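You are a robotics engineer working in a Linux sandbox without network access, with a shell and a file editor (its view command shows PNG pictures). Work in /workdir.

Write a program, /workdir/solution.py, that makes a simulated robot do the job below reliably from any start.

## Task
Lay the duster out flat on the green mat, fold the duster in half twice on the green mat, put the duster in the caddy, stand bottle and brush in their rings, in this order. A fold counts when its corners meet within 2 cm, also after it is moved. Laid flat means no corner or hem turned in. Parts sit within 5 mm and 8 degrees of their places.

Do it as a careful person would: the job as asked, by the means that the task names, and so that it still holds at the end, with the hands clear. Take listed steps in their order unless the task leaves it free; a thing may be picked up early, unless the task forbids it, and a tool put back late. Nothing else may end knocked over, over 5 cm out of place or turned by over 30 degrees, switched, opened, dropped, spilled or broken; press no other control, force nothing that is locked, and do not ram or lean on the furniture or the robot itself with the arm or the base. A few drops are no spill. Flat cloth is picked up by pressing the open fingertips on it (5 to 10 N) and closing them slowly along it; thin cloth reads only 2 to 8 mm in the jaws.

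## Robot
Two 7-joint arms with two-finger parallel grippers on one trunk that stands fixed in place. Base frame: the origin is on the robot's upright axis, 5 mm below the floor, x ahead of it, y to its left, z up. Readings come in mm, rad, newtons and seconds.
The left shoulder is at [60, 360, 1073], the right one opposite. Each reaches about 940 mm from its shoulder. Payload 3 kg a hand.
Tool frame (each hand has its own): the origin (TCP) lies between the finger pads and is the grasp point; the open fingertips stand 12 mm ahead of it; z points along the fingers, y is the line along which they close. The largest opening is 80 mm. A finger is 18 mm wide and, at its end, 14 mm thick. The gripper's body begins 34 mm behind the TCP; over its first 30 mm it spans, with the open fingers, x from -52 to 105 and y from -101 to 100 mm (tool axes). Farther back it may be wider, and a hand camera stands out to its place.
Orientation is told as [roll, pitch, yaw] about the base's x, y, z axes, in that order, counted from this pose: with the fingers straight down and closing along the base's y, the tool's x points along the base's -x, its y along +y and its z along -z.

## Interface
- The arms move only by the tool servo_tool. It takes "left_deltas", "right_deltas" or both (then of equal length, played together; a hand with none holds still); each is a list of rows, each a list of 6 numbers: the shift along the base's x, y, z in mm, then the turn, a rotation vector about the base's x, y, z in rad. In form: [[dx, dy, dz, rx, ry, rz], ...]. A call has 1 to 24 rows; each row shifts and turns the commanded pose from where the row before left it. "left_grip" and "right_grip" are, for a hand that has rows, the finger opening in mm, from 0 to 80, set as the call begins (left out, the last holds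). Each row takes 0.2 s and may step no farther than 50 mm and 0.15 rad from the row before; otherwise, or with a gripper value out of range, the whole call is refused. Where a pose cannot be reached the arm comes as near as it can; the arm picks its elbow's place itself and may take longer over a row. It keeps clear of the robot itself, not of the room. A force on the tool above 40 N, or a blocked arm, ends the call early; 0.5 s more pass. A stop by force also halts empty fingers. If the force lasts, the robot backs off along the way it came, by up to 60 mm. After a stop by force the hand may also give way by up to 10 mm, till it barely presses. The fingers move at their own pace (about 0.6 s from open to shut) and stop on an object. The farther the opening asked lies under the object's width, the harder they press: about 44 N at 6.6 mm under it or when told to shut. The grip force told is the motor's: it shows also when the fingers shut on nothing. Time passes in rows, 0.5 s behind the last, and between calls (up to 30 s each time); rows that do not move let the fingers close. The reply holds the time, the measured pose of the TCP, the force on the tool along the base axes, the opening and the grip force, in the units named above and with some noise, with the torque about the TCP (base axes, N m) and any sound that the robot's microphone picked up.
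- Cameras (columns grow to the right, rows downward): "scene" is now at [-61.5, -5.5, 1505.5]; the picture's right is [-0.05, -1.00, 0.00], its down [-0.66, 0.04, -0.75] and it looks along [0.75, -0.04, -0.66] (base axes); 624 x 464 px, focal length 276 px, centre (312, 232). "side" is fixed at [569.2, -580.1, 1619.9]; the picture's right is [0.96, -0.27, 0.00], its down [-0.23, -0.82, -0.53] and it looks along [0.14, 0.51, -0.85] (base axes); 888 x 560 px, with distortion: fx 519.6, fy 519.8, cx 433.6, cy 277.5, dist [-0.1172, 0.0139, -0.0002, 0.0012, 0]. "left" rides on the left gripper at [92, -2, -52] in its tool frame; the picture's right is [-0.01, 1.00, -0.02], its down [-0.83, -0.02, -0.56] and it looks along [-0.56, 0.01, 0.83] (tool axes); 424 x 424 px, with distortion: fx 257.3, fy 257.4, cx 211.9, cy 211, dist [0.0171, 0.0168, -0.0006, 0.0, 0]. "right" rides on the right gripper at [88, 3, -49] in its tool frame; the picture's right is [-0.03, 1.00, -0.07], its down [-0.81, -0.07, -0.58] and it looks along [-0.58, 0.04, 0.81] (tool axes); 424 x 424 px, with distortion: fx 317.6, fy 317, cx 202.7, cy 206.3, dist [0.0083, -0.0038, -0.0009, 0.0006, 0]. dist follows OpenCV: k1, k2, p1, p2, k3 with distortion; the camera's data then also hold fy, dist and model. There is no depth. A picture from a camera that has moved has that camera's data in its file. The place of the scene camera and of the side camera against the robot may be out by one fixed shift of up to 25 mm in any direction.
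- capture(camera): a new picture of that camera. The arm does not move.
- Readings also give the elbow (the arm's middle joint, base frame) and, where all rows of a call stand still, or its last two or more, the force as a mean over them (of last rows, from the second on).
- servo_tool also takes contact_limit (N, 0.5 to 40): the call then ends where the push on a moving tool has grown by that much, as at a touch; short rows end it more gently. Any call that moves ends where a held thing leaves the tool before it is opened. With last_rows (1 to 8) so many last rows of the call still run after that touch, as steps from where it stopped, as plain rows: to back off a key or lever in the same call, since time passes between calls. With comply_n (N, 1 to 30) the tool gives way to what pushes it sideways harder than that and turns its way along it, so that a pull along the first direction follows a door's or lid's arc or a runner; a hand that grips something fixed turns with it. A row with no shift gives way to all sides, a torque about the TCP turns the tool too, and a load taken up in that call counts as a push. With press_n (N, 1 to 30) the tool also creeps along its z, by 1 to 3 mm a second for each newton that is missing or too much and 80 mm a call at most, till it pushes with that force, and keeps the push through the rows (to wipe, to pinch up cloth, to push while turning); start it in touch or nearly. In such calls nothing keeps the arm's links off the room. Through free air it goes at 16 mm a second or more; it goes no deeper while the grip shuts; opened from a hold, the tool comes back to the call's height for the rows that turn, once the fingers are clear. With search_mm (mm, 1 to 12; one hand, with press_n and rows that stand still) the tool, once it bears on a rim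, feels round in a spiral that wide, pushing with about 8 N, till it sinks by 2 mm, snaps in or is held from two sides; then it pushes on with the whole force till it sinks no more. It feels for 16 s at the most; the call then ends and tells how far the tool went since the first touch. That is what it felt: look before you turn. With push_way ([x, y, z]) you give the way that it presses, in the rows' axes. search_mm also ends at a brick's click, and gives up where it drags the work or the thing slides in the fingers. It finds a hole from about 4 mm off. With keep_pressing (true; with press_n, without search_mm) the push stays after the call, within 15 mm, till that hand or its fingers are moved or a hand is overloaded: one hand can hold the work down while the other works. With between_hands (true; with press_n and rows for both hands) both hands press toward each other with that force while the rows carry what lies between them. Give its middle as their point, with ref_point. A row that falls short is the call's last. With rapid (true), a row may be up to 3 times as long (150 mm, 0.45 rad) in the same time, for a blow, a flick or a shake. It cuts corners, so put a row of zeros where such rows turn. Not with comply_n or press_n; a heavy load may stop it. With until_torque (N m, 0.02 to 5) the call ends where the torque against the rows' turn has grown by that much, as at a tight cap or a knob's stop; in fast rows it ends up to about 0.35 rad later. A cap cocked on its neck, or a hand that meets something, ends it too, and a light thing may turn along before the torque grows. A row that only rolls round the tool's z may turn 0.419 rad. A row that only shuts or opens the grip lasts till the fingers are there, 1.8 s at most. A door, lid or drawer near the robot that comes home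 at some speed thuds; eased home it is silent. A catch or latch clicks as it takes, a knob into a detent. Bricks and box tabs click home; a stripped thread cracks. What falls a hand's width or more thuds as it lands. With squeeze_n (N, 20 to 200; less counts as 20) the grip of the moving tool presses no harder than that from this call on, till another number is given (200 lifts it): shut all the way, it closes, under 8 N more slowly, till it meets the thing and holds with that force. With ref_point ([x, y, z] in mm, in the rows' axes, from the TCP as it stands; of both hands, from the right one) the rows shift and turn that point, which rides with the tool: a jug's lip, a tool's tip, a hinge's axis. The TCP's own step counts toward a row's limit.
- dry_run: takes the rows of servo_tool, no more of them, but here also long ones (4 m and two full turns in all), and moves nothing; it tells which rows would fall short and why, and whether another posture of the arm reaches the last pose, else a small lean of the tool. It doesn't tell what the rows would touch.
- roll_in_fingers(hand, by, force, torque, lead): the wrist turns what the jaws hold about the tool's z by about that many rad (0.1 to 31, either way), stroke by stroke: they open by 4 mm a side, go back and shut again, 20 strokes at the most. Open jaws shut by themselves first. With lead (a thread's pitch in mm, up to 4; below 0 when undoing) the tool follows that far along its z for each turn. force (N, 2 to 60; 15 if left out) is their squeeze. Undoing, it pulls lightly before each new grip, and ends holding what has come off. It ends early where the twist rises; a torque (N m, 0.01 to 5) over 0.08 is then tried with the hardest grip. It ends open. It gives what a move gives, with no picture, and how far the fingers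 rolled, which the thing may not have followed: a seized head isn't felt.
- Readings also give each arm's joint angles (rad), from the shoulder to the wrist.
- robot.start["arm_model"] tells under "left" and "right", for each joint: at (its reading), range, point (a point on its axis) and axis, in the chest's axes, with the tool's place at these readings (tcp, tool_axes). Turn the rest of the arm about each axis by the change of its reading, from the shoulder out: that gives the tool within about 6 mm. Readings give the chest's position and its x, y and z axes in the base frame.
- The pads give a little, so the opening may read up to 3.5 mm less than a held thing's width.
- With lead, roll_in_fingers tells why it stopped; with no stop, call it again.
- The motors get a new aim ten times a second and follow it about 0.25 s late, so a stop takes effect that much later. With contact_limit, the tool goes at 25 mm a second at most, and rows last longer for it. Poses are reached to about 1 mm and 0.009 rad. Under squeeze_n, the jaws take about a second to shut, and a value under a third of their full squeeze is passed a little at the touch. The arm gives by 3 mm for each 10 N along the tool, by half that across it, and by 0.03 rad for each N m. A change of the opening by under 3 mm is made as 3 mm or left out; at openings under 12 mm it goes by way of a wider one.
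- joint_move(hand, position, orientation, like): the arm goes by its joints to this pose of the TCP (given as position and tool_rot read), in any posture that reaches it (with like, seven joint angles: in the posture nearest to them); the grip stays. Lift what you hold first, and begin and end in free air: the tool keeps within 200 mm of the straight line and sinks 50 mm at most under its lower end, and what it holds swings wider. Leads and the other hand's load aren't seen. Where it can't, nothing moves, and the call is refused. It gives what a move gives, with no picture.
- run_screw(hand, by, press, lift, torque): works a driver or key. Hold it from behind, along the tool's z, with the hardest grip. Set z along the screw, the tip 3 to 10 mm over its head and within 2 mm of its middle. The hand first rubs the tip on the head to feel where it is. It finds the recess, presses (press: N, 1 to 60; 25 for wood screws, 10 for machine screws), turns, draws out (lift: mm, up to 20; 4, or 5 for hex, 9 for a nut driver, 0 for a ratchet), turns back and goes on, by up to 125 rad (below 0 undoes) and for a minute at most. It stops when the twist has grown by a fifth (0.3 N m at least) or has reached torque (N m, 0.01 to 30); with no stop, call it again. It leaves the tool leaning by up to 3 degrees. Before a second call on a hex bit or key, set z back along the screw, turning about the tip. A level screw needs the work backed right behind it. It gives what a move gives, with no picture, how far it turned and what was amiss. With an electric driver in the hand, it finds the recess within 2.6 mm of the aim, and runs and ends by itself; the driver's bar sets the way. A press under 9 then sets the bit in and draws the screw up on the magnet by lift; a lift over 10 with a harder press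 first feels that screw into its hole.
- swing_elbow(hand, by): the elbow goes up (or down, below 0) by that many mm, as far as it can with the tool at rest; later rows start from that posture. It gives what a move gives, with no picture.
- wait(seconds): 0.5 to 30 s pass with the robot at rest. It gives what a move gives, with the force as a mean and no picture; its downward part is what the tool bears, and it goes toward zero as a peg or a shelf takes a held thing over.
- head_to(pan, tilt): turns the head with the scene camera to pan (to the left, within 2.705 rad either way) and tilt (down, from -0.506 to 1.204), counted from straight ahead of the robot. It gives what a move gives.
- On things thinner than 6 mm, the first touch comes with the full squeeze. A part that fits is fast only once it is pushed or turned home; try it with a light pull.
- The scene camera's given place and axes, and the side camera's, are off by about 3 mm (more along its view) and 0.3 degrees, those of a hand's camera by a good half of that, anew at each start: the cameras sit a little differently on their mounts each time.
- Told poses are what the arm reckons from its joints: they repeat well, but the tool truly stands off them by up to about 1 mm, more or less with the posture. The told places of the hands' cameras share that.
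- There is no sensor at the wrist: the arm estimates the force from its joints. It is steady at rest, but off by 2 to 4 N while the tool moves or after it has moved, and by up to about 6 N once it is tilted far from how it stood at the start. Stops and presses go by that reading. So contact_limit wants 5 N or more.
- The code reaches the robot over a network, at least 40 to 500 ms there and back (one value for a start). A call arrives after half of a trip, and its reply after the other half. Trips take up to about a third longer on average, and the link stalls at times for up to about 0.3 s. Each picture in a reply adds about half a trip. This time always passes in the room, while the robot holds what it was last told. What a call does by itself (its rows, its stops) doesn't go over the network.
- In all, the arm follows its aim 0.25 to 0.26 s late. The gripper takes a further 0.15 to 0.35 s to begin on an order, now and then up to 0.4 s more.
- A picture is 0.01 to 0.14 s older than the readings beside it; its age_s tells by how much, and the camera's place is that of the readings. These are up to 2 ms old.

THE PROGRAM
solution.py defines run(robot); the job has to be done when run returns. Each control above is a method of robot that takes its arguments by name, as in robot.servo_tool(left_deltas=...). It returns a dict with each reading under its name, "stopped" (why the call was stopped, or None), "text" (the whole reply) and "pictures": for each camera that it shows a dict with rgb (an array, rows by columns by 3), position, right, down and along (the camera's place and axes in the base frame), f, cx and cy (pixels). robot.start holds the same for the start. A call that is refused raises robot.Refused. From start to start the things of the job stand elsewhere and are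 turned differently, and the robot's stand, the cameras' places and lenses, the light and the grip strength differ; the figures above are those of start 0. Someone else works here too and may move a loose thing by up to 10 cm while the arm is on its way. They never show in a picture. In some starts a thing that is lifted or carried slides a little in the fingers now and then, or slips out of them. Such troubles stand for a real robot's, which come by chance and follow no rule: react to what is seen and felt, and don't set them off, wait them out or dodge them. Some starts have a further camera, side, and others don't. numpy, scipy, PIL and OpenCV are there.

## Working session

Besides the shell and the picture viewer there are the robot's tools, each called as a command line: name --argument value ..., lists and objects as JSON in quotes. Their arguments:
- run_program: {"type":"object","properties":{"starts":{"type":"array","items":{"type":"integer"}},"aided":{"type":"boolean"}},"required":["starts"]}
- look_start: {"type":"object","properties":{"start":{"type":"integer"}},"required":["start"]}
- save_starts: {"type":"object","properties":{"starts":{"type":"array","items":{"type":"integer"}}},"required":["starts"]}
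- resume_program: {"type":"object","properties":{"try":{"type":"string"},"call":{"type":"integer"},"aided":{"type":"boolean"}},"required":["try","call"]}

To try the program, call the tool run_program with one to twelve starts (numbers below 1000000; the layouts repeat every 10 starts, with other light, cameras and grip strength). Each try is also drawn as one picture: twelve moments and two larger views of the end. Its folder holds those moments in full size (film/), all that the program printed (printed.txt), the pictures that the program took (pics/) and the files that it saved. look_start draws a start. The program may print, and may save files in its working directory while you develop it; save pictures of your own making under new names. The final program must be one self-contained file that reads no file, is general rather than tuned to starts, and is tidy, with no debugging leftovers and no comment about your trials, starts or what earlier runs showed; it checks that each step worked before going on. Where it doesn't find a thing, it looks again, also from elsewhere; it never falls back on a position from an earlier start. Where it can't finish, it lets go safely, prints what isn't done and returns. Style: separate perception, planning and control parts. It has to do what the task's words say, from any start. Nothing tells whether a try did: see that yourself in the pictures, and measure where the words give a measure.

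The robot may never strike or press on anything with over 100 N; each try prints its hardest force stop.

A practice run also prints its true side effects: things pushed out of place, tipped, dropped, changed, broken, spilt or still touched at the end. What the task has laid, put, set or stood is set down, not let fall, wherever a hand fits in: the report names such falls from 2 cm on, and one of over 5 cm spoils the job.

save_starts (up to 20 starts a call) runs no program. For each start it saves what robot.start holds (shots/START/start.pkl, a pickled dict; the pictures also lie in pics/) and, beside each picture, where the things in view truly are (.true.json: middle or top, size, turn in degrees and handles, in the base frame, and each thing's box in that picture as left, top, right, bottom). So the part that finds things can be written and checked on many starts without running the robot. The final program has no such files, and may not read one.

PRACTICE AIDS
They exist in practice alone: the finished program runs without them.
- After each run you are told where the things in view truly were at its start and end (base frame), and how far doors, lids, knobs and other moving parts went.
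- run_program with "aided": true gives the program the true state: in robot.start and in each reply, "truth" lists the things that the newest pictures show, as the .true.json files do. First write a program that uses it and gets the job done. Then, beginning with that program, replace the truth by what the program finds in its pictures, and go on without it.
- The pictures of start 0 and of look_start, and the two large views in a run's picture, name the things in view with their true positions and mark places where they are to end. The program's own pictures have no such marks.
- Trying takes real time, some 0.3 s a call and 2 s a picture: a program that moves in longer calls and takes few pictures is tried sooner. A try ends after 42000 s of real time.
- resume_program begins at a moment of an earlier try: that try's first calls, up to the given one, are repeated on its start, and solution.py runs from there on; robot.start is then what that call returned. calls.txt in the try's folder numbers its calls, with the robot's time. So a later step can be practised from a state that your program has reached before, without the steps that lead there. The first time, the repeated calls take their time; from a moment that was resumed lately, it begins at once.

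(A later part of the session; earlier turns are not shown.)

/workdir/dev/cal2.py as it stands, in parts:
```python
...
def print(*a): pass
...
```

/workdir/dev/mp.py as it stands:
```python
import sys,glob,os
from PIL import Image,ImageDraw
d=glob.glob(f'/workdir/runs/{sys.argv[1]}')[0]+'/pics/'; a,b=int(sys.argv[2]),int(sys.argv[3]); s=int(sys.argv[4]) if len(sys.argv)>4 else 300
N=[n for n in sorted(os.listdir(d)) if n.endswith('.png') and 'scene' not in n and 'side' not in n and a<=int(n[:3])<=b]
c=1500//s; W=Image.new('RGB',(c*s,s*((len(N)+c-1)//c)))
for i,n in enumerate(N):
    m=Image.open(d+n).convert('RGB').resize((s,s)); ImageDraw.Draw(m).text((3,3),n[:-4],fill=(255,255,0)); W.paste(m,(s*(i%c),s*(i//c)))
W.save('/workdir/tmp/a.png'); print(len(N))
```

```bash
cd /workdir && cat src/p3_planning.py
```

```text
# ----------------------------------------------------------------------------------------------------------------
# Planning
# ----------------------------------------------------------------------------------------------------------------

TIP_INSET = 13.0
PLUCK_INSET = 62.0
TUG_REACH = 900.0
SPLAY = 0.2
SCOOP_DIP = 0.72
SCOOP_REACH = 10.4
SCOOP_POSES = 4
PART_LIFT = 58.0
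PART_OPENING = 64.0
PART_STANDOFF = 2.0
FALLEN_PLAY = 20.0
COMPASS = np.arange(16) * np.pi / 8
SKEWS = np.linspace(-0.8, 0.8, 9)

# Paths as (x, z) or (x, z, dip of the jaws), x counted from the table's edge, the far hem or the stack's middle.
FIRST_ARC = ((-292, 52, 0.85), (-258, 98, 1.1), (-195, 132, 1.3), (-122, 114, 1.35), (-42, 58, 1.55), (-22, 28, 1.9))
SECOND_ARC = ((-286, 55, 0.85), (-250, 100, 1.2), (-190, 130, 1.5), (-121, 122, 1.6), (-44, 75, 1.7), (-22, 42, 1.9))
PLOUGH = ((-35, 25), (25, 25), (55, 40), (85, 34), (140, 34))
HOIST = ((18.4, 43, 1.25), (15, 90, 0.72), (65, 165, 0.8), (110, 215, 0.97), (110, 255, 0.97))
LAY = ((85, 255, 0.97), (85, 200, 0.97), (54, 182, 0.9), (15, 152, 0.9), (-21, 112, 0.9), (-47, 72, 1.05),
       (-63, 43, 1.3))

# Cloth of one, two and four layers, with its half sizes, and how it is taken: it overhangs the table, the jaws come
# in at the height under, read at least thickness when shut, follow the path and open to release.
Ply = namedtuple("Ply", "height half overhang under thickness path release")
SHEET = Ply(LAYER, DUSTER_SIDE / np.array([2, 2]), 25.0, -4.0, 1.0, FIRST_ARC, 30.0)
STRIP = Ply(2 * LAYER, DUSTER_SIDE / np.array([4, 2]), 34.0, 2.0, 4.0, SECOND_ARC, 66.0)
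STACK = Ply(4 * LAYER, DUSTER_SIDE / np.array([4, 4]), 37.0, 10.0, 7.0, LAY, 40.0)

PALM = np.vstack([
    box_points([-22, 0, 22], np.linspace(-101, 101, 11), [-36]),
    box_points([-32, 32], np.linspace(-101, 101, 5), [-70, -95]),
    box_points([-52], [-30, 0, 30], [-50, -90]),
    box_points([75, 106], [-18, 18], [-34, -68]),
    [at(radius * towards(angle), height) for angle in np.arange(12) * np.pi / 6
     for height, radius in ((-110, 46), (-160, 50), (-210, 56), (-280, 56))],
])


def finger_shapes(opening):
    """A cloud of points around each finger, in the tool's frame."""
    pad = opening / 2
    finger = np.vstack([box_points([-11, 0, 11], [pad - 2, pad + 8, pad + 17], [-12, 13]),
                        box_points([-12, 12], [pad + 5, pad + 50], [-45])])
    return [finger, finger * (1, -1, 1)]


def held_at(pose, shape):
    return pose.point + shape @ pose.axes.T


def resting_on(point, axes):
    """The pose with those axes whose shut fingertips rest on the point."""
    return Pose(point + np.abs(axes[2, :2]) @ (9, 14) * UP - FINGERTIP * axes[:, 2], axes)


def backed_off(pose):
    """The pose from which the hand's camera looks at what the fingers are to take."""
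    return shifted(pose, pose.axes @ (-10.0, 0.0, -90.0))


def withdrawn(pose):
    return shifted(pose, 10 * UP - 60 * pose.axes[:, 2])


def carried_over(pose, start, goal):
    """The pose that stands to the goal place as the given one does to the start."""
    axes = turn(UP, goal.yaw - start.yaw)
    return Pose(at(goal.centre) + axes @ (pose.point - at(start.centre)), axes @ pose.axes)


def shifted_plan(plan, shift):
    return plan._replace(poses=[shifted(pose, shift) for pose in plan.poses])


def gap(points, box):
    beside = length((np.abs(spin(points[:, :2] - box.centre, -box.yaw)) - box.half).clip(0)) - box.rounding
    return np.maximum(beside, points[:, 2] - box.top).min()


def between(start, goal):
    """Centres on the way from one place to the other, and how far each is turned from the first."""
    count = 4 + int(abs(goal.yaw - start.yaw) / 0.5)
    return np.linspace(start.centre, goal.centre, count), np.linspace(0, goal.yaw - start.yaw, count)


def drawn_along(corners, index, goals):
    """Where the four corners come to lie when one is drawn to each of the goals, as the cloth does not stretch."""
    moved = np.tile(np.roll(corners, -index, axis=0), (len(goals), 1, 1))
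    for share in np.linspace(0.25, 1, 4):
        moved[:, 0] = corners[index] + share * (goals - corners[index])
        for lead, follower in ((0, 1), (0, 3), (0, 2), (1, 2), (3, 2)):
            span = moved[:, follower] - moved[:, lead]
            taut = DUSTER_SIDE * (1.0 if (follower - lead) % 2 else np.sqrt(2))
            moved[:, follower] -= span * (1 - taut / np.maximum(length(span), taut))[:, None]
    return np.roll(moved, index, axis=1)


def shortfalls(corners, targets):
    """How much closer each two of the corners lie than their targets do."""
    spans, wanted = (length(points[..., None, :] - points[..., None, :, :]) for points in (corners, targets))
    return (wanted - spans).clip(0)


def disorder(corners, targets):
    """How far sets of four corners are from their targets, and from spanning the whole square."""
    return ((corners - targets) ** 2).sum(axis=(-1, -2)) + (shortfalls(corners, targets) ** 2).sum(axis=(-1, -2))


def corner_tip(corners, index):
    return Tip(corners[index], unit(corners[index - 2] - corners[index]), np.pi / 2)


def best_plan(lay_out, choices, good_enough=np.inf):
    """The best of the plans that lay_out makes for the choices, or the first that is good enough."""
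    plans = []
    for choice in choices:
        with suppress(Setback):
            plans.append(lay_out(choice))
            if plans[-1].score >= good_enough:
                break
    if not plans:
        raise Setback("no hand has a clear way")
    return max(plans, key=lambda plan: plan.score)


class Arm:
    """Kinematics of one arm, for many postures at once. The elbow stays up and the wrist unflipped."""

    SEEDS = np.array([[0.0, 0.4, 0.0, 1.8, twist, 1.1, roll] for twist in (0.0, -1.6, 1.6) for roll in (-2.4, 0.8)])

    def __init__(self, model, chest, frame):
        self.reference = np.array(model["at"], float)
        self.low, self.high = np.array(model["range"], float).T
        self.low[[2, 3, 5]], self.high[2] = (-1.0, 0.5, 0.0), 1.0
        self.pivots = frame.from_base(np.add(model["point"], chest))
        self.hinges = np.array([unit(axis) for axis in model["axis"]]) @ frame.axes
        self.tool = Pose(frame.from_base(np.add(model["tcp"], chest)),
                         frame.axes.T @ Rotation.from_matrix(np.transpose(model["tool_axes"])).as_matrix())
        self.shoulder, elbow, wrist = self.pivots[[1, 3, 5]]
        self.span = length(elbow - self.shoulder) + length(wrist - elbow)
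        self.wrist = (self.tool.point - wrist) @ self.tool.axes

    def bearing(self, point):
        return heading(point[:2] - self.shoulder[:2])

    def leaned(self, point, wanted):
        """The wanted axes for the tool at that point, leaning outward no more than the reach demands."""
        for lean in np.arange(0.0, 1.2, 0.04):
            axes = turn(at(towards(self.bearing(point) - np.pi / 2)), lean) @ wanted
            reach = (point - self.shoulder) @ axes
            if np.hypot(length(reach[:2]) - length(self.wrist[:2]), reach[2] - self.wrist[2]) < self.span - 16:
                break
        return axes

    def forward(self, angles):
        """The tool's poses, and the joints' places and axes."""
        axes, shift = np.tile(np.eye(3), (len(angles), 1, 1)), np.zeros((len(angles), 3))
        pivots, hinges = [], []
        for pivot, hinge, change in zip(self.pivots, self.hinges, (angles - self.reference).T):
            pivots.append(axes @ pivot + shift)
            hinges.append(axes @ hinge)
            axes = axes @ Rotation.from_rotvec(change[:, None] * hinge).as_matrix()
            shift = pivots[-1] - axes @ pivot
        return Pose(axes @ self.tool.point + shift, axes @ self.tool.axes), np.stack(pivots, 1), np.stack(hinges, 1)

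    def solve(self, goal, angles, rounds):
        """Postures for the goal poses, and how far they keep from the joints' limits (below 0: out of reach)."""
        for step in range(rounds):
            tool, pivots, hinges = self.forward(angles)
            twist = Rotation.from_matrix(goal.axes @ tool.axes.transpose(0, 2, 1)).as_rotvec()
            error = np.hstack([(goal.point - tool.point) / 300, twist])
            effect = np.concatenate([np.cross(hinges, tool.point[:, None] - pivots) / 300, hinges], axis=2)
            ease = (self.low + 0.5 - angles).clip(0) - (angles - self.high + 0.5).clip(0)
            ease[:, 2] -= 0.3 * angles[:, 2]
            ease *= 0.4 * (step < rounds - 4)
            rest = (error - np.einsum("njk,nj->nk", effect, ease))[..., None]
            damped = effect.transpose(0, 2, 1) @ effect + 0.002 * np.eye(6)
            change = ease + (effect @ np.linalg.solve(damped, rest))[..., 0]
            change /= np.maximum(1, 2 * np.abs(change).max(axis=1, keepdims=True))
            angles = (angles + change).clip(self.low, self.high)
        return angles, np.minimum(angles - self.low, self.high - angles).min(axis=1) - 20 * length(error)

    def trace(self, paths):
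        """For each of the equally long paths: the least margin along it, and its postures."""
        count = len(self.SEEDS)
        angles, postures, margin = np.tile(self.SEEDS, (len(paths), 1)), [], np.inf
        for poses in zip(*paths):
            goal = Pose(*(np.repeat(part, count, axis=0) for part in zip(*poses)))
            angles, spare = self.solve(goal, angles, 9 if postures else 20)
            postures.append(angles)
            margin = np.minimum(margin, spare)
        best = margin.reshape(-1, count).argmax(axis=1) + count * np.arange(len(paths))
        return margin[best], np.stack(postures, axis=1)[best]

    def limbs(self, postures):
        """Points along the forearm and the wrist, for each posture."""
        pivots = self.forward(postures)[1]
        return np.concatenate([np.linspace(pivots[:, 3], pivots[:, 5], 8, axis=1), pivots[:, 6:]], axis=1)


class Planner:
    """Lays out the hands' paths within the arms' reach and clear of the table and the things on it."""

    def __init__(self, arms, edge):
        self.arms, self.edge, self.things = arms, edge, {}
        self.table = Box(np.array([edge + 2000, 0]), 0.0, 2000.0, 0.0, 0.0)

    def note_caddy(self, caddy):
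        """The caddy is three walls, a block that holds the rings, and the room for the duster."""
        far, side = CADDY_HALF - 3
        pieces = (((-far, 0), (0, side)), ((0, side), (far, 0)), ((0, -side), (far, 0)), ((far - 39, 0), (39, side)))
        self.things["caddy"] = [Box(caddy.centre + spin(offset, caddy.yaw), caddy.yaw, half, 5.0, CADDY_RIM)
                                for offset, half in pieces] + [Box(caddy.bay, caddy.yaw, 75.0, 5.0, STACK.height)]

    def note_part(self, part, centre):
        height, radius = np.max(part.profile, axis=0)
        self.things[part.name] = [Box(centre, 0.0, 0.0, radius, height - 24),
                                  Box(centre, 0.0, 0.0, girth(part, part.head) / 2, height + CADDY_FLOOR)]

    def clearance(self, pose, opening):
        palm = held_at(pose, PALM)
        hand = np.vstack([palm] + [held_at(pose, finger) for finger in finger_shapes(opening)])
        return min([gap(palm, self.table)] + [gap(hand, box) for thing in self.things.values() for box in thing])

    def rank(self, hand, options, opening):
        """Plans for those of the (cost, poses) options that are in reach and clear, the best first."""
        margins, postures = self.arms[hand].trace([poses for _, poses in options]) if options else ([], [])
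        plans = []
        for (cost, poses), margin, angles in zip(options, margins, postures):
            room = min(self.clearance(pose, opening) for pose in poses) if margin > 0.02 else 0
            if room > 1:
                plans.append(Plan(hand, poses, angles, 2 * min(margin, 0.35) + min(room, 15) / 20 - cost))
        if not plans:
            raise Setback(f"the {hand} hand has no clear way")
        return sorted(plans, key=lambda plan: -plan.score)

    def choose(self, hand, options, opening=WIDE_OPEN):
        return self.rank(hand, options, opening)[0]

    def choose_pair(self, options, opening):
        """The best plans for both hands at once that keep the palms and the forearms apart."""
        ranked = [[(plan, [held_at(pose, PALM) for pose in plan.poses], self.arms[hand].limbs(plan.postures))
                   for plan in self.rank(hand, options[hand], opening)[:16]] for hand in HANDS]
        pairs = []
        for (left, left_palms, left_limbs), (right, right_palms, right_limbs) in product(*ranked):
            room = min(min(map(distance, left_palms, right_palms)) - 50,
                       min(map(distance, left_limbs, right_limbs)) - 190,
                       min(map(distance, left_limbs, right_palms)) - 130,
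                       min(map(distance, left_palms, right_limbs)) - 130)
            if room > 0:
                score = 0.7 * min(left.score, right.score) + 0.3 * max(left.score, right.score)
                pairs.append(Pair([right, left], score - max(0, 40 - room) / 100))
        if not pairs:
            raise Setback("the hands would be in each other's way")
        return max(pairs, key=lambda pair: pair.score)

    def transit(self, hand, angles, goal, posture):
        """Poses that lead from the present angles to the goal and its posture, over whatever stands between."""
        shares = np.linspace(0, 1, 3 + int(np.abs(posture - angles).max() / 0.35))
        tool = self.arms[hand].forward(angles + shares[:, None] * (posture - angles))[0]
        tool.point[:, 2] = np.maximum(tool.point[:, 2], np.interp(shares, [0, 1], tool.point[[0, -1], 2]))
        poses = []
        for pose in map(Pose, tool.point[1:-1], tool.axes[1:-1]):
            while self.clearance(pose, WIDE_OPEN) < 45 or pose.point[2] < 100:
                pose = raised(pose, 10)
            poses.append(pose)
        return poses + [goal]

    def lookout(self, hand, camera, target, half, slant, roll=0.0):
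        """A pose whose camera takes in half around the target, beside the fingers.

        The slant is the wanted sideways shift of the camera for each mm of its height, the roll its wanted turn.
        """
        mount, focal = camera
        bearing = self.arms[hand].bearing(target)
        aim = mount.axes @ unit([0, -35, focal])
        options = []
        for back in np.arange(0.0, 1.0, 0.12):
            away = unit(at(np.asarray(slant) - back * towards(bearing), 1.0))
            for swing in (0.0, -0.4, 0.4, -0.8, 0.8, -1.4, 1.4, -2.0, 2.0):
                axes = upright(bearing + roll + swing)
                axes = turn(np.cross(away, axes @ aim), np.arccos(min(1.0, -away @ axes @ aim))) @ axes
                eye = target + away * half * focal / 175
                options.append((back + 0.05 * abs(swing), [Pose(eye - axes @ mount.point, axes)]))
        return self.choose(hand, options)

    def watch(self, hand, camera, target, busy, slants):
        """A lookout from the hand's own side, at one of the slants, that keeps clear of the other hand's plan."""
< truncated lines 294-295 >
... (0.0, SIDE[hand] * slant)),
                         slants, 1.0)

    def with_things(self, **changes):
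        planner = Planner(self.arms, self.edge)
        planner.things = {**self.things, **changes}
        return planner

    def rest(self, hand):
        """A pose out of the other hand's way and out of the head camera's sight."""
        arm, other = self.arms[hand], self.arms["left" if hand == "right" else "right"]
        outward = heading(arm.shoulder - other.shoulder) - SIDE[hand] * 1.45
        return self.choose(hand, [(0, [Pose(arm.shoulder + at(340 * towards(outward), 20), upright(outward))])])

    def touching(self, hand, point, yaw, splay):
        """The pose whose shut fingertips rest on the cloth at that spot, the wrist leaning to the left by splay."""
        axes = self.arms[hand].leaned(at(point, LAYER + FINGERTIP), turn(AHEAD, -splay) @ upright(yaw))
        return resting_on(at(point, LAYER), axes)

    def strokes(self, hand, spots, turns, yaws, splay=0.0):
        """Options that go over the first spot, then to each spot, turned that far from one of the (cost, yaw)."""
        options = []
        for cost, yaw in yaws:
            poses = [self.touching(hand, spot, yaw + angle, splay) for spot, angle in zip(spots, turns)]
            twist = abs(wrap(yaw + np.mean(turns) - self.arms[hand].bearing(spots[0])))
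            lean = max(1 + pose.axes[2, 2] for pose in poses)
            options.append((cost + 0.05 * twist + lean, [raised(poses[0], 80)] + poses))
        return options

    def stroke_pair(self, spots, turns):
        """Both hands stroke along their spots with shut fingers, the wrists leaning apart."""
        yaws = [(0.0, yaw) for yaw in COMPASS]
        return self.choose_pair({hand: self.strokes(hand, spots[hand], turns, yaws, SIDE[hand] * SPLAY)
                                 for hand in HANDS}, 0.0)

    def tug(self, tip, goal, inward, insets):
        """Shut fingers press on the cloth that far within the tip, and draw the tip to the goal, facing that way."""
        yaws = [(0.25 * np.sin(yaw) ** 2, heading(tip.inward) + yaw) for yaw in COMPASS]
        turns = np.linspace(0, wrap(heading(inward) - heading(tip.inward)), 6)

        def lay_out(choice):
            short, inset, hand = choice
            spots = np.linspace(tip.point + inset * tip.inward, goal + inset * inward - (short, 0), 6)
            spots[:, 0] = spots[:, 0].clip(self.edge + 12)
            plan = self.choose(hand, self.strokes(hand, spots, turns, yaws), 0.0)
            return plan._replace(score=plan.score - (1.2 * short + 0.7 * (inset - TIP_INSET)) / 100)

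        return best_plan(lay_out, product((0, 15, 30, 45, 60, 80, 100, 130), insets, HANDS[::-1]), 0.0)

    def spread_place(self, lane):
        """Where the duster is drawn flat: as far on the mat as the arms reach along its far hem."""
        for x in np.arange(-14.0, self.edge + DUSTER_SIDE / 2 + 8, -2.0):
            if self.within_tug(np.linspace(*rectangle(Place((x, lane), 0.0), DUSTER_SIDE / 2 + 8)[1:3], 9)).all():
                break
        return Place(np.array([x, lane]), 0.0)

    def within_tug(self, points):
        return np.min([length(points - arm.shoulder[:2]) for arm in self.arms.values()], axis=0) < TUG_REACH

    def next_tug(self, corners, targets):
        """The tug at a corner that does most to spread the duster to the four targets."""
        shifts = box_points(*[np.arange(-120.0, 121.0, 6.0)] * 2, [0])[:, :2]
        choices = []
        for index, target in enumerate(targets):
            goals = target + shifts
            goals = goals[(goals[:, 0] > self.edge + 4) & (goals[:, 1] < targets[:, 1].max() + 15)]
            goals = goals[self.within_tug(goals) & (length(goals - corners[index]) > 8)]
            if len(goals):
                gains = disorder(corners, targets) - disorder(drawn_along(corners, index, goals), targets)
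                choices.append((gains.max(), index, goals[gains.argmax()]))
        for _, index, goal in sorted(choices, key=lambda choice: -choice[0]):
            with suppress(Setback):
                plan = self.tug(corner_tip(corners, index), goal, corner_tip(targets, index).inward, (20, 34, 48, 62))
                if length(plan.poses[-1].point - plan.poses[1].point) > 6:
                    return plan
        raise Setback("no corner of the duster can be drawn any farther")

    def pluck(self, tip):
        """The fingers pinch the cloth up behind the tip, and lay it down farther in."""
        spots = tip.point + np.outer((PLUCK_INSET, PLUCK_INSET + 50), tip.inward)
        yaws = [(0.25 * np.sin(yaw) ** 2, heading(tip.inward) + yaw) for yaw in COMPASS]

        def lay_out(hand):
            options = self.strokes(hand, spots, (0.0, 0.0), yaws)
            return self.choose(hand, [(cost + 8 * abs(poses[1].axes[2, 1]), poses) for cost, poses in options])

        return best_plan(lay_out, HANDS[::-1], 0.9)

    def shift_pack(self, start, goal):
        """One wide open hand presses on the middle of the folded cloth and takes it to the goal."""
        centres, turns = between(start, goal)
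        yaws = [(0.0, start.yaw), (0.0, start.yaw + np.pi)]
        return best_plan(lambda hand: self.choose(hand, self.strokes(hand, centres, turns, yaws)), HANDS[::-1], 0.9)

    def plough(self, centre, corner):
        """Shut fingers, tips first, lift what is turned back on the stack and sweep it out over that corner."""
        outward, options = unit(corner - centre), []
        for lean, roll in product((0.8, 0.55, 0.3), (0.0, np.pi)):
            axes = turn(np.cross(at(outward), UP), lean) @ upright(heading(outward) + roll)
            poses = [resting_on(at(centre + x * outward, z), axes) for x, z in PLOUGH]
            options.append((-2 * lean, [raised(poses[0], 80), *poses, raised(poses[-1], 60)]))
        return best_plan(lambda hand: self.choose(hand, options, 0.0), HANDS[::-1], 2.4)

    def shift_sheet(self, start, goal):
        """Both hands press on the flat duster, ahead of its middle if they can, and take it to the goal."""
        centres, turns = between(start, goal)

        def lay_out(ahead):
            spots = {hand: [centre + spin((ahead, 100 * SIDE[hand]), start.yaw + angle)
                            for centre, angle in zip(centres, turns)] for hand in HANDS}
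            return self.stroke_pair(spots, turns)

        return best_plan(lay_out, (90, 65, 40, 15, -10), 0.5)

    def haul(self, corners, goals):
        """Both hands draw the single layer by its two near corners."""
        return self.stroke_pair({hand: np.linspace(corner, goal, 4) + (48, -32 * SIDE[hand])
                                 for hand, corner, goal in zip(HANDS, corners, goals)}, np.zeros(4))

    def scoop(self, y, ply, skew, flip, onward=()):
        """Down before the table's edge, in under the overhanging hem at that y, up to the grip and onward."""
        way_in = (65, 110), (60, ply.under), (0, ply.under), (0, 38)
        path = [(SCOOP_REACH - back, z, SCOOP_DIP) for back, z in way_in]
        return [Pose(np.array([self.edge + x, y, z]), level_jaws(0.0, dip, skew, flip))
                for x, z, dip in (*path, *onward)]

    def folds(self, y, far_hem, ply):
        """Options that scoop up the hem at that y and take it over to that spot of the far hem.

        Jaws that end higher or less steep let go earlier, as the hem then falls farther.
        """
        options = []
        for lift, steepest, skew, flip in product((0, 9, 18), (1.9, 1.7, 1.5, 1.3), SKEWS, (1, -1)):
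            if lift or steepest > 1.4:
                early = 0.35 * lift + 0.78 * ply.path[-1][1] * (1.9 - steepest)
                arc = [*ply.path[:-2], *np.add(ply.path[-2:], (-early, lift, 0))]
                poses = [Pose(at(far_hem + (x, 0), z), level_jaws(0.0, min(dip, steepest), skew, flip))
                         for x, z, dip in arc]
                options.append((3.5 * skew ** 2 - 0.8 * steepest + 0.03 * lift, self.scoop(y, ply, skew, flip) + poses))
        return options

    def fold_sheet(self, grips, far):
        """Both hands take the hem at their y over to the far hem, which they first draw to x = far or nearer."""
        def lay_out(x):
            options = {hand: self.folds(y, np.array([x, y]), SHEET) for hand, y in grips.items()}
            plans, score = self.choose_pair(options, SHEET.release)
            return Pair(plans, score - 0.04 * (far - x))

        return best_plan(lay_out, far - np.array([0, 10, 25, 40]), 2.3)

    def stow(self, hand, y, bay):
        """Scoops the stack up by its loose corners, carries it hanging and lays it along a diagonal of the bay."""
        options = []
        for lift, skew, flip, yaw in product((0, 7, 14), SKEWS, (1, -1), (bay.yaw - np.pi / 4, bay.yaw + np.pi / 4)):
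            poses = self.scoop(y, STACK, skew, flip, HOIST)
            poses += [Pose(at(bay.centre + x * towards(yaw), z), level_jaws(yaw, dip, skew, flip))
                      for x, z, dip in STACK.path]
            options.append((1.5 * skew ** 2 + 0.08 * lift, poses[:-1] + [raised(poses[-1], lift)]))
        return self.choose(hand, options, STACK.release)

    def seats(self, hand, part, ring):
        """Plans that hold the part over the ring, take it down into the ring and leave it there."""
        options = []
        for lean, swing, roll in product(np.arange(0.35, 1.3, 0.15), np.arange(-10, 11) * 0.15, part.rolls):
            axes = turn(UP, self.arms[hand].bearing(ring) + swing) @ turn(LEFT, -lean) @ upright(np.pi + roll)
            seat = Pose(at(ring, part.head + CADDY_FLOOR) - PART_STANDOFF * axes[:, 2], axes)
            options.append((0.5 * abs(lean - 0.5) + 0.2 * abs(swing) + abs(roll),
                            [raised(seat, PART_LIFT - CADDY_FLOOR), seat, backed_off(seat)]))
        return self.rank(hand, options, PART_OPENING)

    def room_for_part(self, points):
        """For each thing: how far it is from the points on the table, and its top."""
        return [(gap(points, box._replace(top=np.inf)), box.top) for thing in self.things.values() for box in thing]

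    def carry_height(self, spots, radius=36.0):
        """How high a part that takes up that radius has to be on its way along the spots."""
        way = np.linspace([at(spot) for spot in spots[:-1]], [at(spot) for spot in spots[1:]], 16).reshape(-1, 3)
        return max([PART_LIFT] + [top + 20 for room, top in self.room_for_part(way) if room < radius])

    def stand(self, hand, part, spot, ring):
        """A look at the part, its grip and its lift, a low way past whatever stands between, and then a seat."""
        options = []
        for seat, swing, detour in product(self.seats(hand, part, ring)[:12], np.arange(-3, 4) * 0.4, (0, 45, 90)):
            over = seat.poses[0]
            change = wrap(self.arms[hand].bearing(spot) + swing - heading(over.axes[:, 2]))
            via = 0.3 * spot + 0.7 * ring - detour * unit(over.axes[:2, 2])
            spots = [spot, (spot + via) / 2, via, (via + ring) / 2, ring]
            turns = [turn(UP, share * change) @ over.axes for share in (1, 0.5, 0, 0, 0)]
            way = [Pose(at(point, part.head) - PART_STANDOFF * axes[:, 2], axes) for point, axes in zip(spots, turns)]
            lift = self.carry_height(spots)
            options.append((0.2 * abs(swing) + detour / 250 + (lift - PART_LIFT) / 100 - seat.score,
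                            [backed_off(way[0]), way[0], *(raised(pose, lift) for pose in way), *seat.poses]))
        return self.choose(hand, options, PART_OPENING)

    def fallen_grips(self, part, stance, height, any_lean):
        """(cost, pose) of the grips at that height along a fallen part that leave room for the hand, best first."""
        grips, opening = [], girth(part, height) + FALLEN_PLAY
        leans = np.arange(0.5, 2.8 if any_lean else 1.6, 0.25)
        for roll, lean in product(np.arange(20) * np.pi / 10, np.r_[leans, -leans]):
            across = turn(stance.axis, roll) @ at(towards(heading(stance.axis) - np.pi / 2))
            along = turn(across, lean) @ -stance.axis
            behind = (np.subtract(part.profile, (height, 0)) @ towards(abs(lean))).max()
            for standoff in (2, 7, 12, 16):
                pose = Pose(stance.foot + height * stance.axis - standoff * along,
                            np.c_[np.cross(across, along), across, along])
                lowest = held_at(pose, np.vstack(finger_shapes(opening)))[:, 2].min()
                room = min(lowest, self.clearance(pose, opening), 34 + standoff - behind)
                if room > 1.5:
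                    grips.append((standoff / 8 - min(room, 6) / 10 + 0.5 * along[2], pose))
                    break
        return sorted(grips, key=lambda grip: grip[0])

    def set_aside(self, hand, part, stance, height, lying):
        """Grips the fallen part at that height, turns it upright or level and takes it to a free spot of the table."""
        size, radius = lying * np.max(part.profile, axis=0)
        pivot = stance.foot + size / 2 * stance.axis
        spots = [spot for spot in box_points([-90, -20], np.arange(-100, 700, 20), [radius])
                 if min(self.room_for_part(spot[None]))[0] > 75 + size / 3]
        if not spots:
            raise Setback(f"there is no free spot for the {part.name}")
        spot = min(spots, key=lambda spot: length(spot - pivot))
        carry = max(self.carry_height([pivot, spot], 36 + size / 2) + radius + 15, pivot[2] + 40)
        way = [at(pivot, carry)] * 3 + list(np.linspace(at(pivot, carry), at(spot, carry), 3)) + [spot]
        hinge, tilt = at(towards(heading(stance.axis) - np.pi / 2)), np.arccos(stance.axis[2]) - lying * np.pi / 2
        options = []
        for (cost, grip), yaw in product(self.fallen_grips(part, stance, height, lying)[:30], np.arange(-4, 5) * 0.75):
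            turns = [turn(UP, yaw * min(k / 5, 1)) @ turn(hinge, tilt * min(k / 3, 1)) for k in range(len(way))]
            poses = [Pose(point + axes @ (grip.point - pivot), axes @ grip.axes) for point, axes in zip(way, turns)]
            options.append((cost + 0.1 * abs(yaw) + lying * (1 + turns[-1][0] @ stance.axis),
                            [withdrawn(grip), grip, *poses, withdrawn(poses[-1])]))
        return self.choose(hand, options, girth(part, height) + FALLEN_PLAY)

    def rescue(self, part, stance, tried):
        """The best way to set the fallen part aside: upright if it can be, and not by a grip that was tried before."""
        def lay_out(choice):
            hand, lying, height = choice
            plan = self.set_aside(hand, part, stance, height, lying)
            cost = 1.3 * lying + 0.5 * (1 - height / part.head) + 0.6 * tried.count(height)
            return Rescue(plan, height, plan.score - cost)

        return best_plan(lay_out, product(HANDS, (False, True), (part.head, *part.grips)), 1.2)
```

```bash
cd /workdir && cat src/p4_control.py
```

```text
# ----------------------------------------------------------------------------------------------------------------
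# Control
# ----------------------------------------------------------------------------------------------------------------

DOWN = [0, 0, -1]


class Rig:
    """The robot, spoken to in the work frame."""

    def __init__(self, robot, frame):
        self.robot, self.reading = robot, robot.start
        self.whites, self.trims, self.cameras = {}, {}, {}
        self.frame, self.aims = frame, {}
        self.resync(HANDS)

    def use_frame(self, frame):
        self.frame = frame
        self.resync(HANDS)

    def arms(self):
        start = self.robot.start
        return {hand: Arm(start["arm_model"][hand], start["chest position"], self.frame) for hand in HANDS}

    def pose(self, hand):
        axes = Rotation.from_euler("xyz", self.reading[f"{hand}_tool_rot"]).as_matrix() @ FINGERS_DOWN
        return Pose(self.frame.from_base(self.reading[f"{hand}_position"]), self.frame.axes.T @ axes)

    def angles(self, hand):
        return np.array(self.reading[f"{hand}_joint angles"], float)

    def opening(self, hand):
        return self.reading[f"{hand}_gripper_width"]

    def holds(self, hand):
        return self.opening(hand) > 1 and self.reading[f"{hand}_finger_force"] > 5

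    def resync(self, hands):
        self.aims.update({hand: self.pose(hand) for hand in hands})

    def look(self, camera):
        picture = self.robot.capture(camera=camera)["pictures"][camera]
        fingers = [held_at(self.pose(camera), finger)
                   for finger in finger_shapes(self.opening(camera))] if camera in HANDS else ()
        white = self.whites[camera] if camera in self.whites else table_white(picture["rgb"])
        return View(picture, self.frame, white, self.trims.get(camera, NO_TRIM), fingers)

    def camera(self, hand):
        """The hand camera's pose in the tool's frame, and its focal length."""
        if hand not in self.cameras:
            view, tool = self.look(hand), self.pose(hand)
            self.cameras[hand] = Pose((view.eye - tool.point) @ tool.axes, tool.axes.T @ view.axes), view.picture["f"]
        return self.cameras[hand]

    def order(self, control, **arguments):
        try:
            self.reading = control(**arguments)
        except self.robot.Refused as refusal:
            raise Setback(f"the robot refused a move ({refusal})") from refusal

    def servo(self, rows, grip, **options):
        for hand in rows:
            options[f"{hand}_deltas"] = rows[hand]
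            if grip is not None:
                options[f"{hand}_grip"] = float(grip)
        self.order(self.robot.servo_tool, **options)
        return self.reading["stopped"]

    def glide(self, paths, step=40.0, swing=0.14, grip=None, **options):
        """Leads the hands together through their poses. Returns why they were stopped, or None."""
        rows = {hand: [] for hand in paths}
        for goals in zip(*paths.values()):
            changes = np.array([np.r_[goal.point - self.aims[hand].point,
                                      Rotation.from_matrix(goal.axes @ self.aims[hand].axes.T).as_rotvec()]
                                for hand, goal in zip(paths, goals)])
            count = 1 + int(max(length(changes[:, :3]).max() / step, length(changes[:, 3:]).max() / swing))
            for hand, goal, change in zip(paths, goals, changes):
                rows[hand] += [(change.reshape(2, 3) @ self.frame.axes.T / count).ravel().tolist()] * count
                self.aims[hand] = goal
        for first in range(0, max(map(len, rows.values())), 24):
            if self.servo({hand: rows[hand][first:first + 24] for hand in paths}, grip, **options):
                self.resync(paths)
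                return self.reading["stopped"]
        self.resync([hand for hand in paths if length(self.pose(hand).point - self.aims[hand].point) > 2.5])
        return None

    def arrived(self, hand, goal, tolerance=8.0):
        pose = self.pose(hand)
        twist = Rotation.from_matrix(pose.axes @ goal.axes.T).magnitude()
        return length(pose.point - goal.point) < tolerance and twist < 0.1

    def move(self, paths, **options):
        """Glides, and makes sure that the hands got there."""
        stopped = self.glide(paths, **options)
        if stopped:
            raise Setback(f"a move was cut short ({stopped})")
        if not all(self.arrived(hand, poses[-1], 14.0) for hand, poses in paths.items()):
            raise Setback("a hand fell short of its place")

    def pause(self, hands, rows, grip=None, **options):
        self.servo({hand: [[0.0] * 6] * rows for hand in hands}, grip, **options)
        if options or self.reading["stopped"]:
            self.resync(hands)

    def rise(self, hands, height, **options):
        self.glide({hand: [raised(self.aims[hand], height)] for hand in hands}, **options)

    def take_posture(self, hand, pose, posture):
        orientation = Rotation.from_matrix(self.frame.axes @ pose.axes @ FINGERS_DOWN).as_euler("xyz")
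        self.order(self.robot.joint_move, hand=hand, position=self.frame.to_base(pose.point).tolist(),
                   orientation=orientation.tolist(), like=posture.tolist())
        self.resync([hand])

    def turn_head(self, pan, tilt):
        self.order(self.robot.head_to, pan=pan, tilt=tilt)

    def press_down(self, poses, above, force):
        """Lowers the hands on to what lies at most that far above the poses, and presses on it."""
        self.move({hand: [raised(pose, above)] for hand, pose in poses.items()}, step=25)
        for _ in range(3):
            self.glide({hand: [pose] for hand, pose in poses.items()}, step=2.5, contact_limit=5)
            if all(self.arrived(hand, pose, 0.65 * above) for hand, pose in poses.items()):
                break
            log("early touch", above, [self.pose(hand).point - pose.point for hand, pose in poses.items()])  #D
        for _ in range(5):
            heights = {hand: self.pose(hand).point[2] for hand in poses}
            self.pause(poses, 3, press_n=force, push_way=DOWN)
            if all(heights[hand] - self.pose(hand).point[2] < 6 for hand in poses):
                log("pressed", above, [round(self.pose(hand).point[2] - pose.point[2], 1) for hand, pose in poses.items()])  #D
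                return
        raise Setback("the fingers found nothing to press on")

    def lower(self, hand, goal):
        """Lowers what the hand holds until it bears on something. Returns how far that is above the goal."""
        self.glide({hand: [raised(goal, -4)]}, step=3, contact_limit=9)
        return self.pose(hand).point[2] - goal.point[2]

    def insert(self, hand, goal):
        """Lowers what the hand holds into a hole, feeling for it from its rim. Returns whether it went in."""
        if self.lower(hand, goal) > 22 and self.holds(hand):
            self.pause([hand], 2, press_n=8, push_way=DOWN, search_mm=7)
            log("searched", self.pose(hand).point - goal.point, self.reading["text"][-300:])  #D
            self.lower(hand, raised(self.pose(hand), goal.point[2] - self.pose(hand).point[2]))
        return self.pose(hand).point[2] - goal.point[2] < 22
```

```bash
cd /workdir && awk '$2>545 && $2<790' runs/096_start286/calls.txt | cut -c1-100 | paste - - - - ; python dev/mp.py '096_start286' 321 410 250
```

```text
259 545.4 s servo_tool	260 545.5 s capture	261 551.3 s servo_tool	262 553.9 s servo_tool
263 555.1 s servo_tool	264 556.7 s servo_tool	265 558.7 s servo_tool	266 560.1 s servo_tool
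267 565.5 s servo_tool	268 569.6 s servo_tool	269 569.7 s capture	270 575.2 s servo_tool
271 577.0 s servo_tool	272 578.6 s servo_tool	273 580.8 s servo_tool	274 583.0 s servo_tool
275 583.1 s capture	276 586.9 s servo_tool	277 588.0 s head_to	278 588.1 s capture
279 592.3 s servo_tool	280 592.4 s capture	281 594.8 s servo_tool	282 594.9 s capture
283 596.3 s servo_tool	284 596.4 s capture	285 598.0 s servo_tool	286 598.1 s capture
287 604.8 s servo_tool	288 604.9 s capture	289 606.5 s servo_tool	290 606.6 s capture
291 609.6 s servo_tool	292 611.4 s servo_tool	293 614.3 s servo_tool	294 615.9 s servo_tool
295 617.1 s servo_tool	296 622.6 s servo_tool	297 623.8 s servo_tool	298 624.9 s head_to
299 625.0 s capture	300 628.9 s servo_tool	301 629.0 s capture	302 632.1 s servo_tool
303 632.2 s capture	304 633.9 s servo_tool	305 634.0 s capture	306 635.5 s servo_tool
307 635.6 s capture	308 638.5 s servo_tool	309 638.6 s capture	310 640.1 s servo_tool
311 640.2 s capture	312 645.8 s servo_tool	313 645.9 s capture	314 652.9 s servo_tool
315 653.0 s capture	316 655.3 s servo_tool	317 655.4 s capture	318 657.7 s servo_tool
319 657.8 s capture	320 663.7 s servo_tool	321 663.8 s capture	322 666.2 s servo_tool
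323 666.3 s capture	324 668.0 s servo_tool	325 668.0 s capture	326 674.5 s servo_tool
327 674.5 s capture	328 676.9 s servo_tool	329 677.0 s capture	330 680.0 s servo_tool
331 680.1 s capture	332 685.1 s servo_tool	333 685.1 s capture	334 687.0 s servo_tool
335 687.1 s capture	336 692.6 s servo_tool	337 694.5 s servo_tool	338 694.6 s capture
339 710.3 s servo_tool	340 711.5 s servo_tool	341 715.5 s servo_tool	342 716.6 s head_to
343 716.6 s capture	344 720.4 s servo_tool	345 720.5 s capture	346 722.9 s servo_tool
347 723.0 s capture	348 724.6 s servo_tool	349 724.7 s capture	350 730.4 s servo_tool
351 732.1 s servo_tool	352 732.2 s capture	353 746.4 s servo_tool	354 747.6 s servo_tool
355 751.0 s servo_tool	356 752.1 s head_to	357 752.2 s capture	358 756.5 s servo_tool
359 756.6 s capture	360 759.7 s servo_tool	361 759.8 s capture	362 762.5 s servo_tool
363 762.5 s capture	364 768.8 s servo_tool	365 770.6 s servo_tool	366 770.7 s capture
367 784.4 s servo_tool	368 785.6 s servo_tool	369 789.3 s servo_tool	
33
```

View /workdir/tmp/a.png

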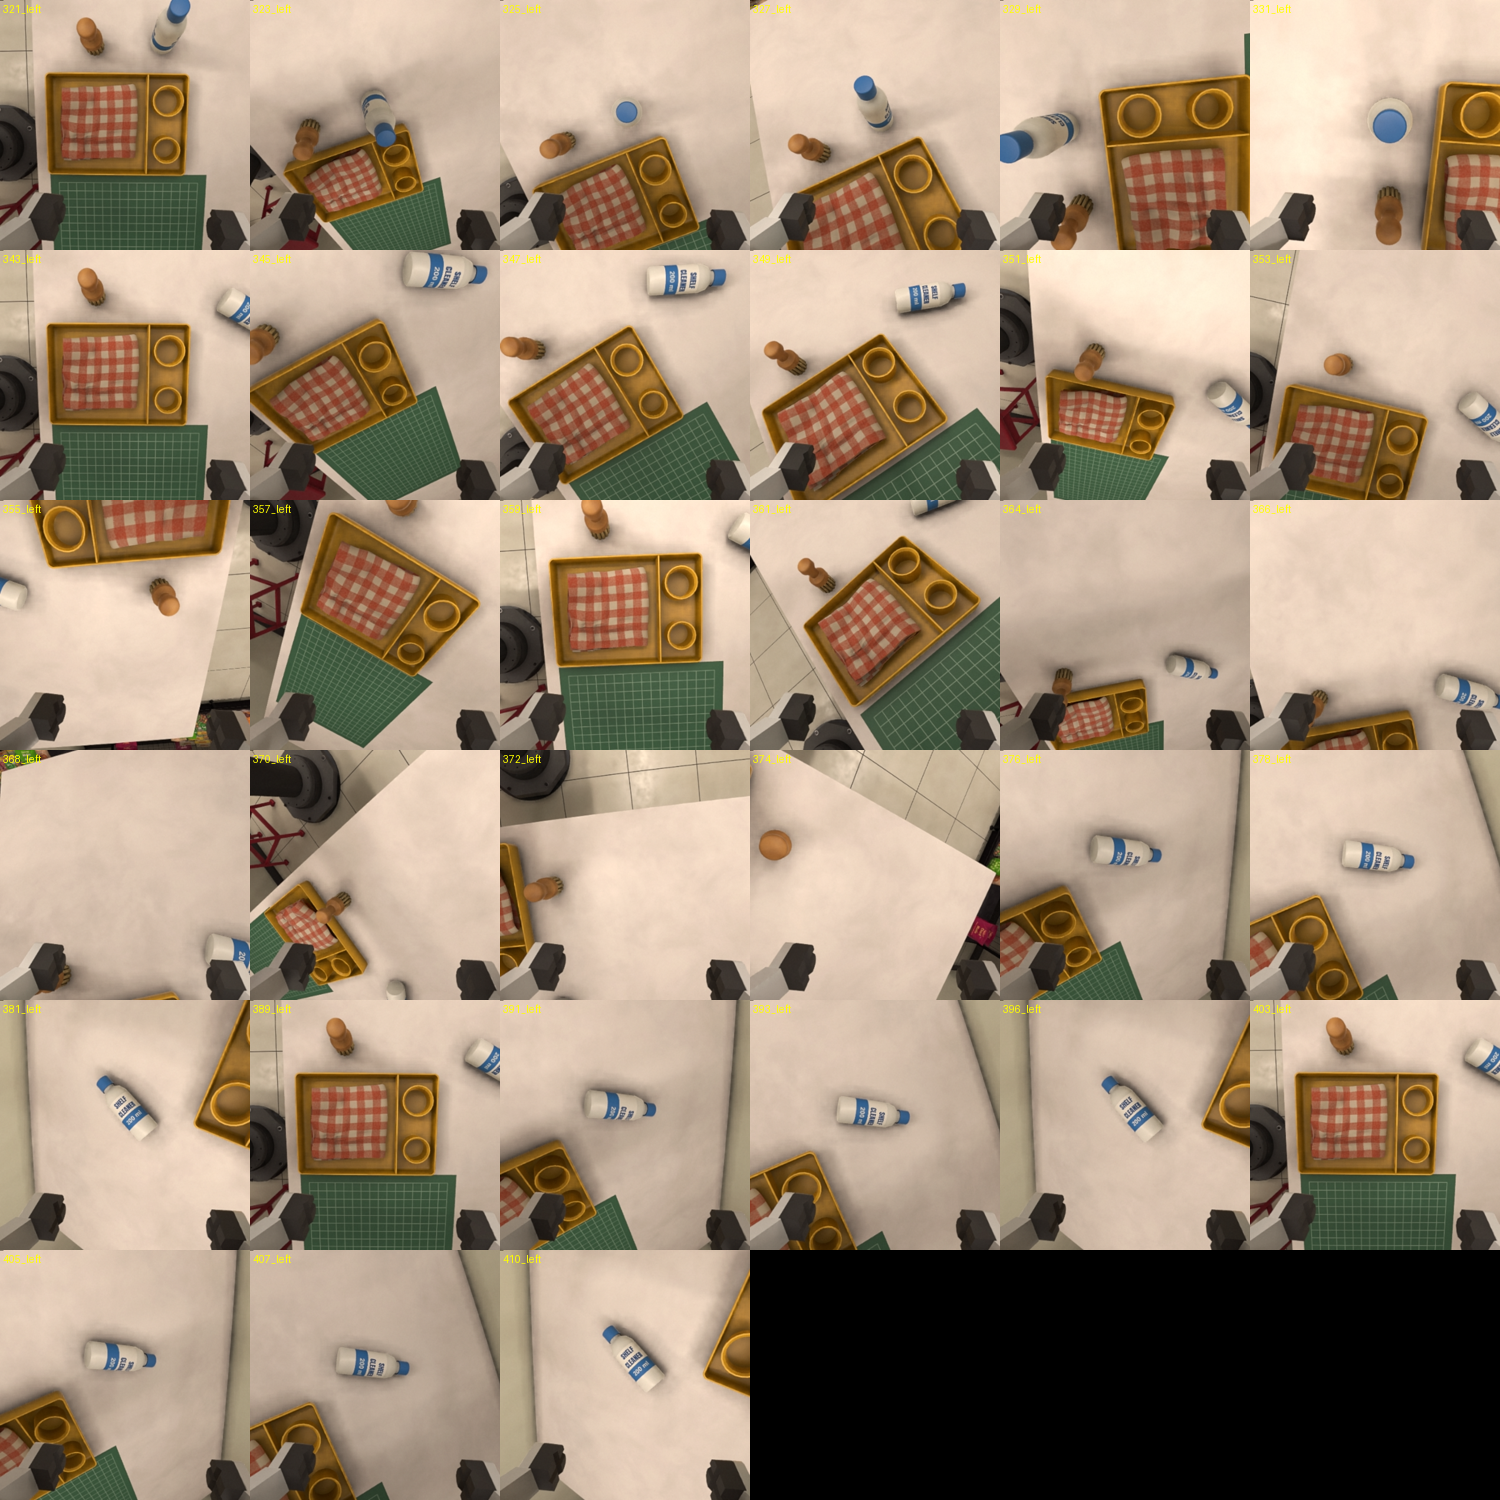

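```bash
cd /workdir && cat tmp/stages.py; cat dev/after2.py; for d in runs/096_*; do echo $d $(grep -c head_to $d/calls.txt) $(tail -1 $d/calls.txt); done; cat > solution.py <<'EOF'
def run(robot):
    print(robot.start["stopped"])
    print(robot.start["text"][:900])
    for k in range(4):
        r = robot.capture(camera="side")
        print(r["time_s"], [(t.get("name"), t.get("middle")) for t in r["truth"] if "bottle" in str(t.get("name"))])
        robot.wait(seconds=0.5)
EOF
```

```text
import os,sys
from PIL import Image,ImageDraw
s=190; W=Image.new('RGB',(8*s,5*s))
for k,st in enumerate(range(240,250)):
    d=f'runs/075_start{st}/pics/'
    A=[n for n in sorted(os.listdir(d)) if n.endswith('.png') and 'side' not in n and int(n[:3])>0]
    sc=[i for i,n in enumerate(A) if 'scene' in n]
    N=A[sc[2]+1:sc[3]]
    i=next(i for i,n in enumerate(N[:-1]) if int(N[i+1][:3])-int(n[:3])==1)
    j=max(i for i,n in enumerate(N) if 'left' in n)
    picks=[N[i-2],N[i+2],N[j+1],A[sc[6]-1]]
    for c,n in enumerate(picks):
        m=Image.open(d+n).convert('RGB').crop((32,12,392,372)).resize((s,s),Image.LANCZOS); ImageDraw.Draw(m).text((3,3),f'{st} {n[:-4]}',fill=(255,255,0)); W.paste(m,(s*(c+4*(k%2)),s*(k//2)))
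W.save('tmp/a.png')
import os,sys,glob
from PIL import Image,ImageDraw
def picks(d):
    A=[n for n in sorted(os.listdir(d)) if n.endswith('.png') and 'side' not in n and n[:3].isdigit() and int(n[:3])>0]
    N=[n for n in A]
    i=next(i for i,n in enumerate(N[:-1]) if int(N[i+1][:3])-int(n[:3])==1 and 'scene' not in n+N[i+1] and int(n[:3])>50)
    sc=[k for k,n in enumerate(N) if 'scene' in n and k>i+6]
    j=max(k for k,n in enumerate(N[:sc[0]]) if 'left' in n)
    return [N[i-2],N[i+2],N[j+1]]
if __name__=='__main__':
    which=int(sys.argv[1]); D=[d for r in sys.argv[2:] for d in sorted(glob.glob(f'runs/{r}_*'))]
    s=128; c=12; M=[]
    for d in D:
        try: n=picks(d+'/pics')[which]
        except Exception as e: continue
        m=Image.open(d+'/pics/'+n).convert('RGB').crop((32,12,392,372)).resize((s,s),Image.LANCZOS); ImageDraw.Draw(m).text((2,2),d[5:8]+' '+d[14:],fill=(255,255,0)); M.append(m)
    W=Image.new('RGB',(c*s,s*((len(M)+c-1)//c)))
    for k,m in enumerate(M): W.paste(m,(s*(k%c),s*(k//c)))
    W.save('tmp/a.png'); print(len(M),len(D))
runs/096_start280 8 322 714.6 s servo_tool
runs/096_start281 8 282 615.2 s servo_tool
runs/096_start282 8 313 792.2 s servo_tool
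runs/096_start283 8 266 573.1 s servo_tool
runs/096_start284 8 296 714.5 s servo_tool
runs/096_start285 8 353 768.5 s servo_tool
runs/096_start286 24 595 1420.1 s servo_tool
runs/096_start287 8 261 547.2 s servo_tool
runs/096_start288 8 259 636.1 s servo_tool
runs/096_start289 8 269 574.2 s servo_tool
```

resume_program --try "096_start286" --call 293 --aided true

```text
start 286: the program crashed; ended at 614 s after 1 calls; force stops 0; side effects: none; picture: runs/097_start286/film.png
truly, at the start (base frame, mm): duster middle [766.0, -407.0, 751.0], its own corners [[746.0, -419.0, 734.0], [843.0, -494.0, 734.0], [769.0, -278.0, 735.0], [605.0, -402.0, 736.0]], 34% lying open; green mat top [775.0, -153.0, 731.0], turned -90.0 degrees; caddy top [710.0, 172.0, 735.0], turned -90.0 degrees; caddy middle [750.0, 172.0, 751.0], turned -90.0 degrees; shelf cleaner bottle middle [845.0, 347.0, 802.0], turned -115.0 degrees; round shelf brush middle [703.0, 339.0, 779.0], turned -67.0 degrees
truly, at the end (base frame, mm): duster middle [710.0, 172.0, 749.0], its own corners [[633.0, 94.0, 744.0], [640.0, 100.0, 738.0], [637.0, 107.0, 757.0], [631.0, 100.0, 752.0]], 25% lying open; green mat top [775.0, -153.0, 731.0], turned -90.0 degrees; caddy top [710.0, 172.0, 735.0], turned -90.0 degrees; caddy middle [750.0, 172.0, 751.0], turned -90.0 degrees; shelf cleaner bottle middle [965.0, 194.0, 767.0], turned 101.0 degrees; round shelf brush middle [703.0, 339.0, 779.0], turned -67.0 degrees; shelf light switch middle [650.0, -758.0, 1134.0], turned to 7.0 degrees (shut -7.0, open 7.0)
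truly, parts that move: shelf light switch turns from -7 (shut) to 7 (open) degrees: 7 at the start, 7 to 7 on the way, 7 at the end; ceiling light switch turns from -7 (shut) to 7 (open) degrees: 7 at the start, 7 to 7 on the way, 7 at the end
stopped in row 12 (left hand): the held thing left the tool; the commanded pose is now the measured one
time_s: 614.3
left_position: [852.5, 219.3, 921.4]
left_tool_rot: [0.001, 0.352, 2.974]
left_ft_force: [-1.9, -1.2, 0.6]
left_moment: [0.05, 0.08, 0.1]
left_gripper_width: 0.0
left_finger_force: 28.0
left_joint angles: [-0.41, 1.052, 0.89, 1.288, -0.983, 0.85, -2.69]
left_elbow: [361.1, 421.1, 1185.0]
right_position: [397.9, -400.9, 1093.4]
right_tool_rot: [0.002, 0.0, -0.122]
right_ft_force: [0.9, -0.5, 1.0]
right_moment: [0.11, -0.07, 0.15]
right_gripper_width: 80.0
right_finger_force: 0.0
right_joint angles: [-0.101, -0.677, -0.017, 2.641, -0.01, 1.18, 0.012]
right_elbow: [-73.0, -348.1, 1371.0]
left joints allow a turn about the tool's z of: [0.873, -5.585]
chest position: [0.2, -0.1, 1073.0]
chest axes: [[1.0, -0.0001, -0.0001], [0.0001, 1.0, 0.0001], [0.0001, -0.0001, 1.0]]
head pan, tilt: [0.0, 0.75]
stopped in row 12 (left hand): the held thing left the tool; the commanded pose i
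Traceback (most recent call last):
  File "solution.py", line 6, in run
    print(r["time_s"], [(t.get("name"), t.get("middle")) for t in r["truth"] if "bottle" in str(t.get("name"))])
          ~^^^^^^^^^^
KeyError: 'time_s'
```

```bash
cd /workdir && cp tmp/final_096.py solution.py
```

```text
(no output)
```

```bash
cd /workdir && grep -il "left the tool\|slipped" runs/*/printed.txt | while read f; do echo "$f: $(grep -i -c 'left the tool\|slipped' $f) $(grep -i -B3 'left the tool\|slipped' $f | head -4 | cut -c1-50 | tr '\n' '|')"; done | cut -c1-260 | tail -50; echo; for r in 07 08 09; do for d in runs/${r}*; do n=$(grep -c head_to $d/calls.txt); [ $n -gt 8 ] && echo -n "$d:$n "; done; done
```

```text
runs/097_start286/printed.txt: 2 stopped in row 12 (left hand): the held thing left|--|chest position: [0.2, -0.1, 1073.0]|chest axes: [[1.0, -0.0001, -0.0001], [0.0001, 1.0|

runs/075_start243:9 runs/075_start244:9 runs/096_start286:24 
```

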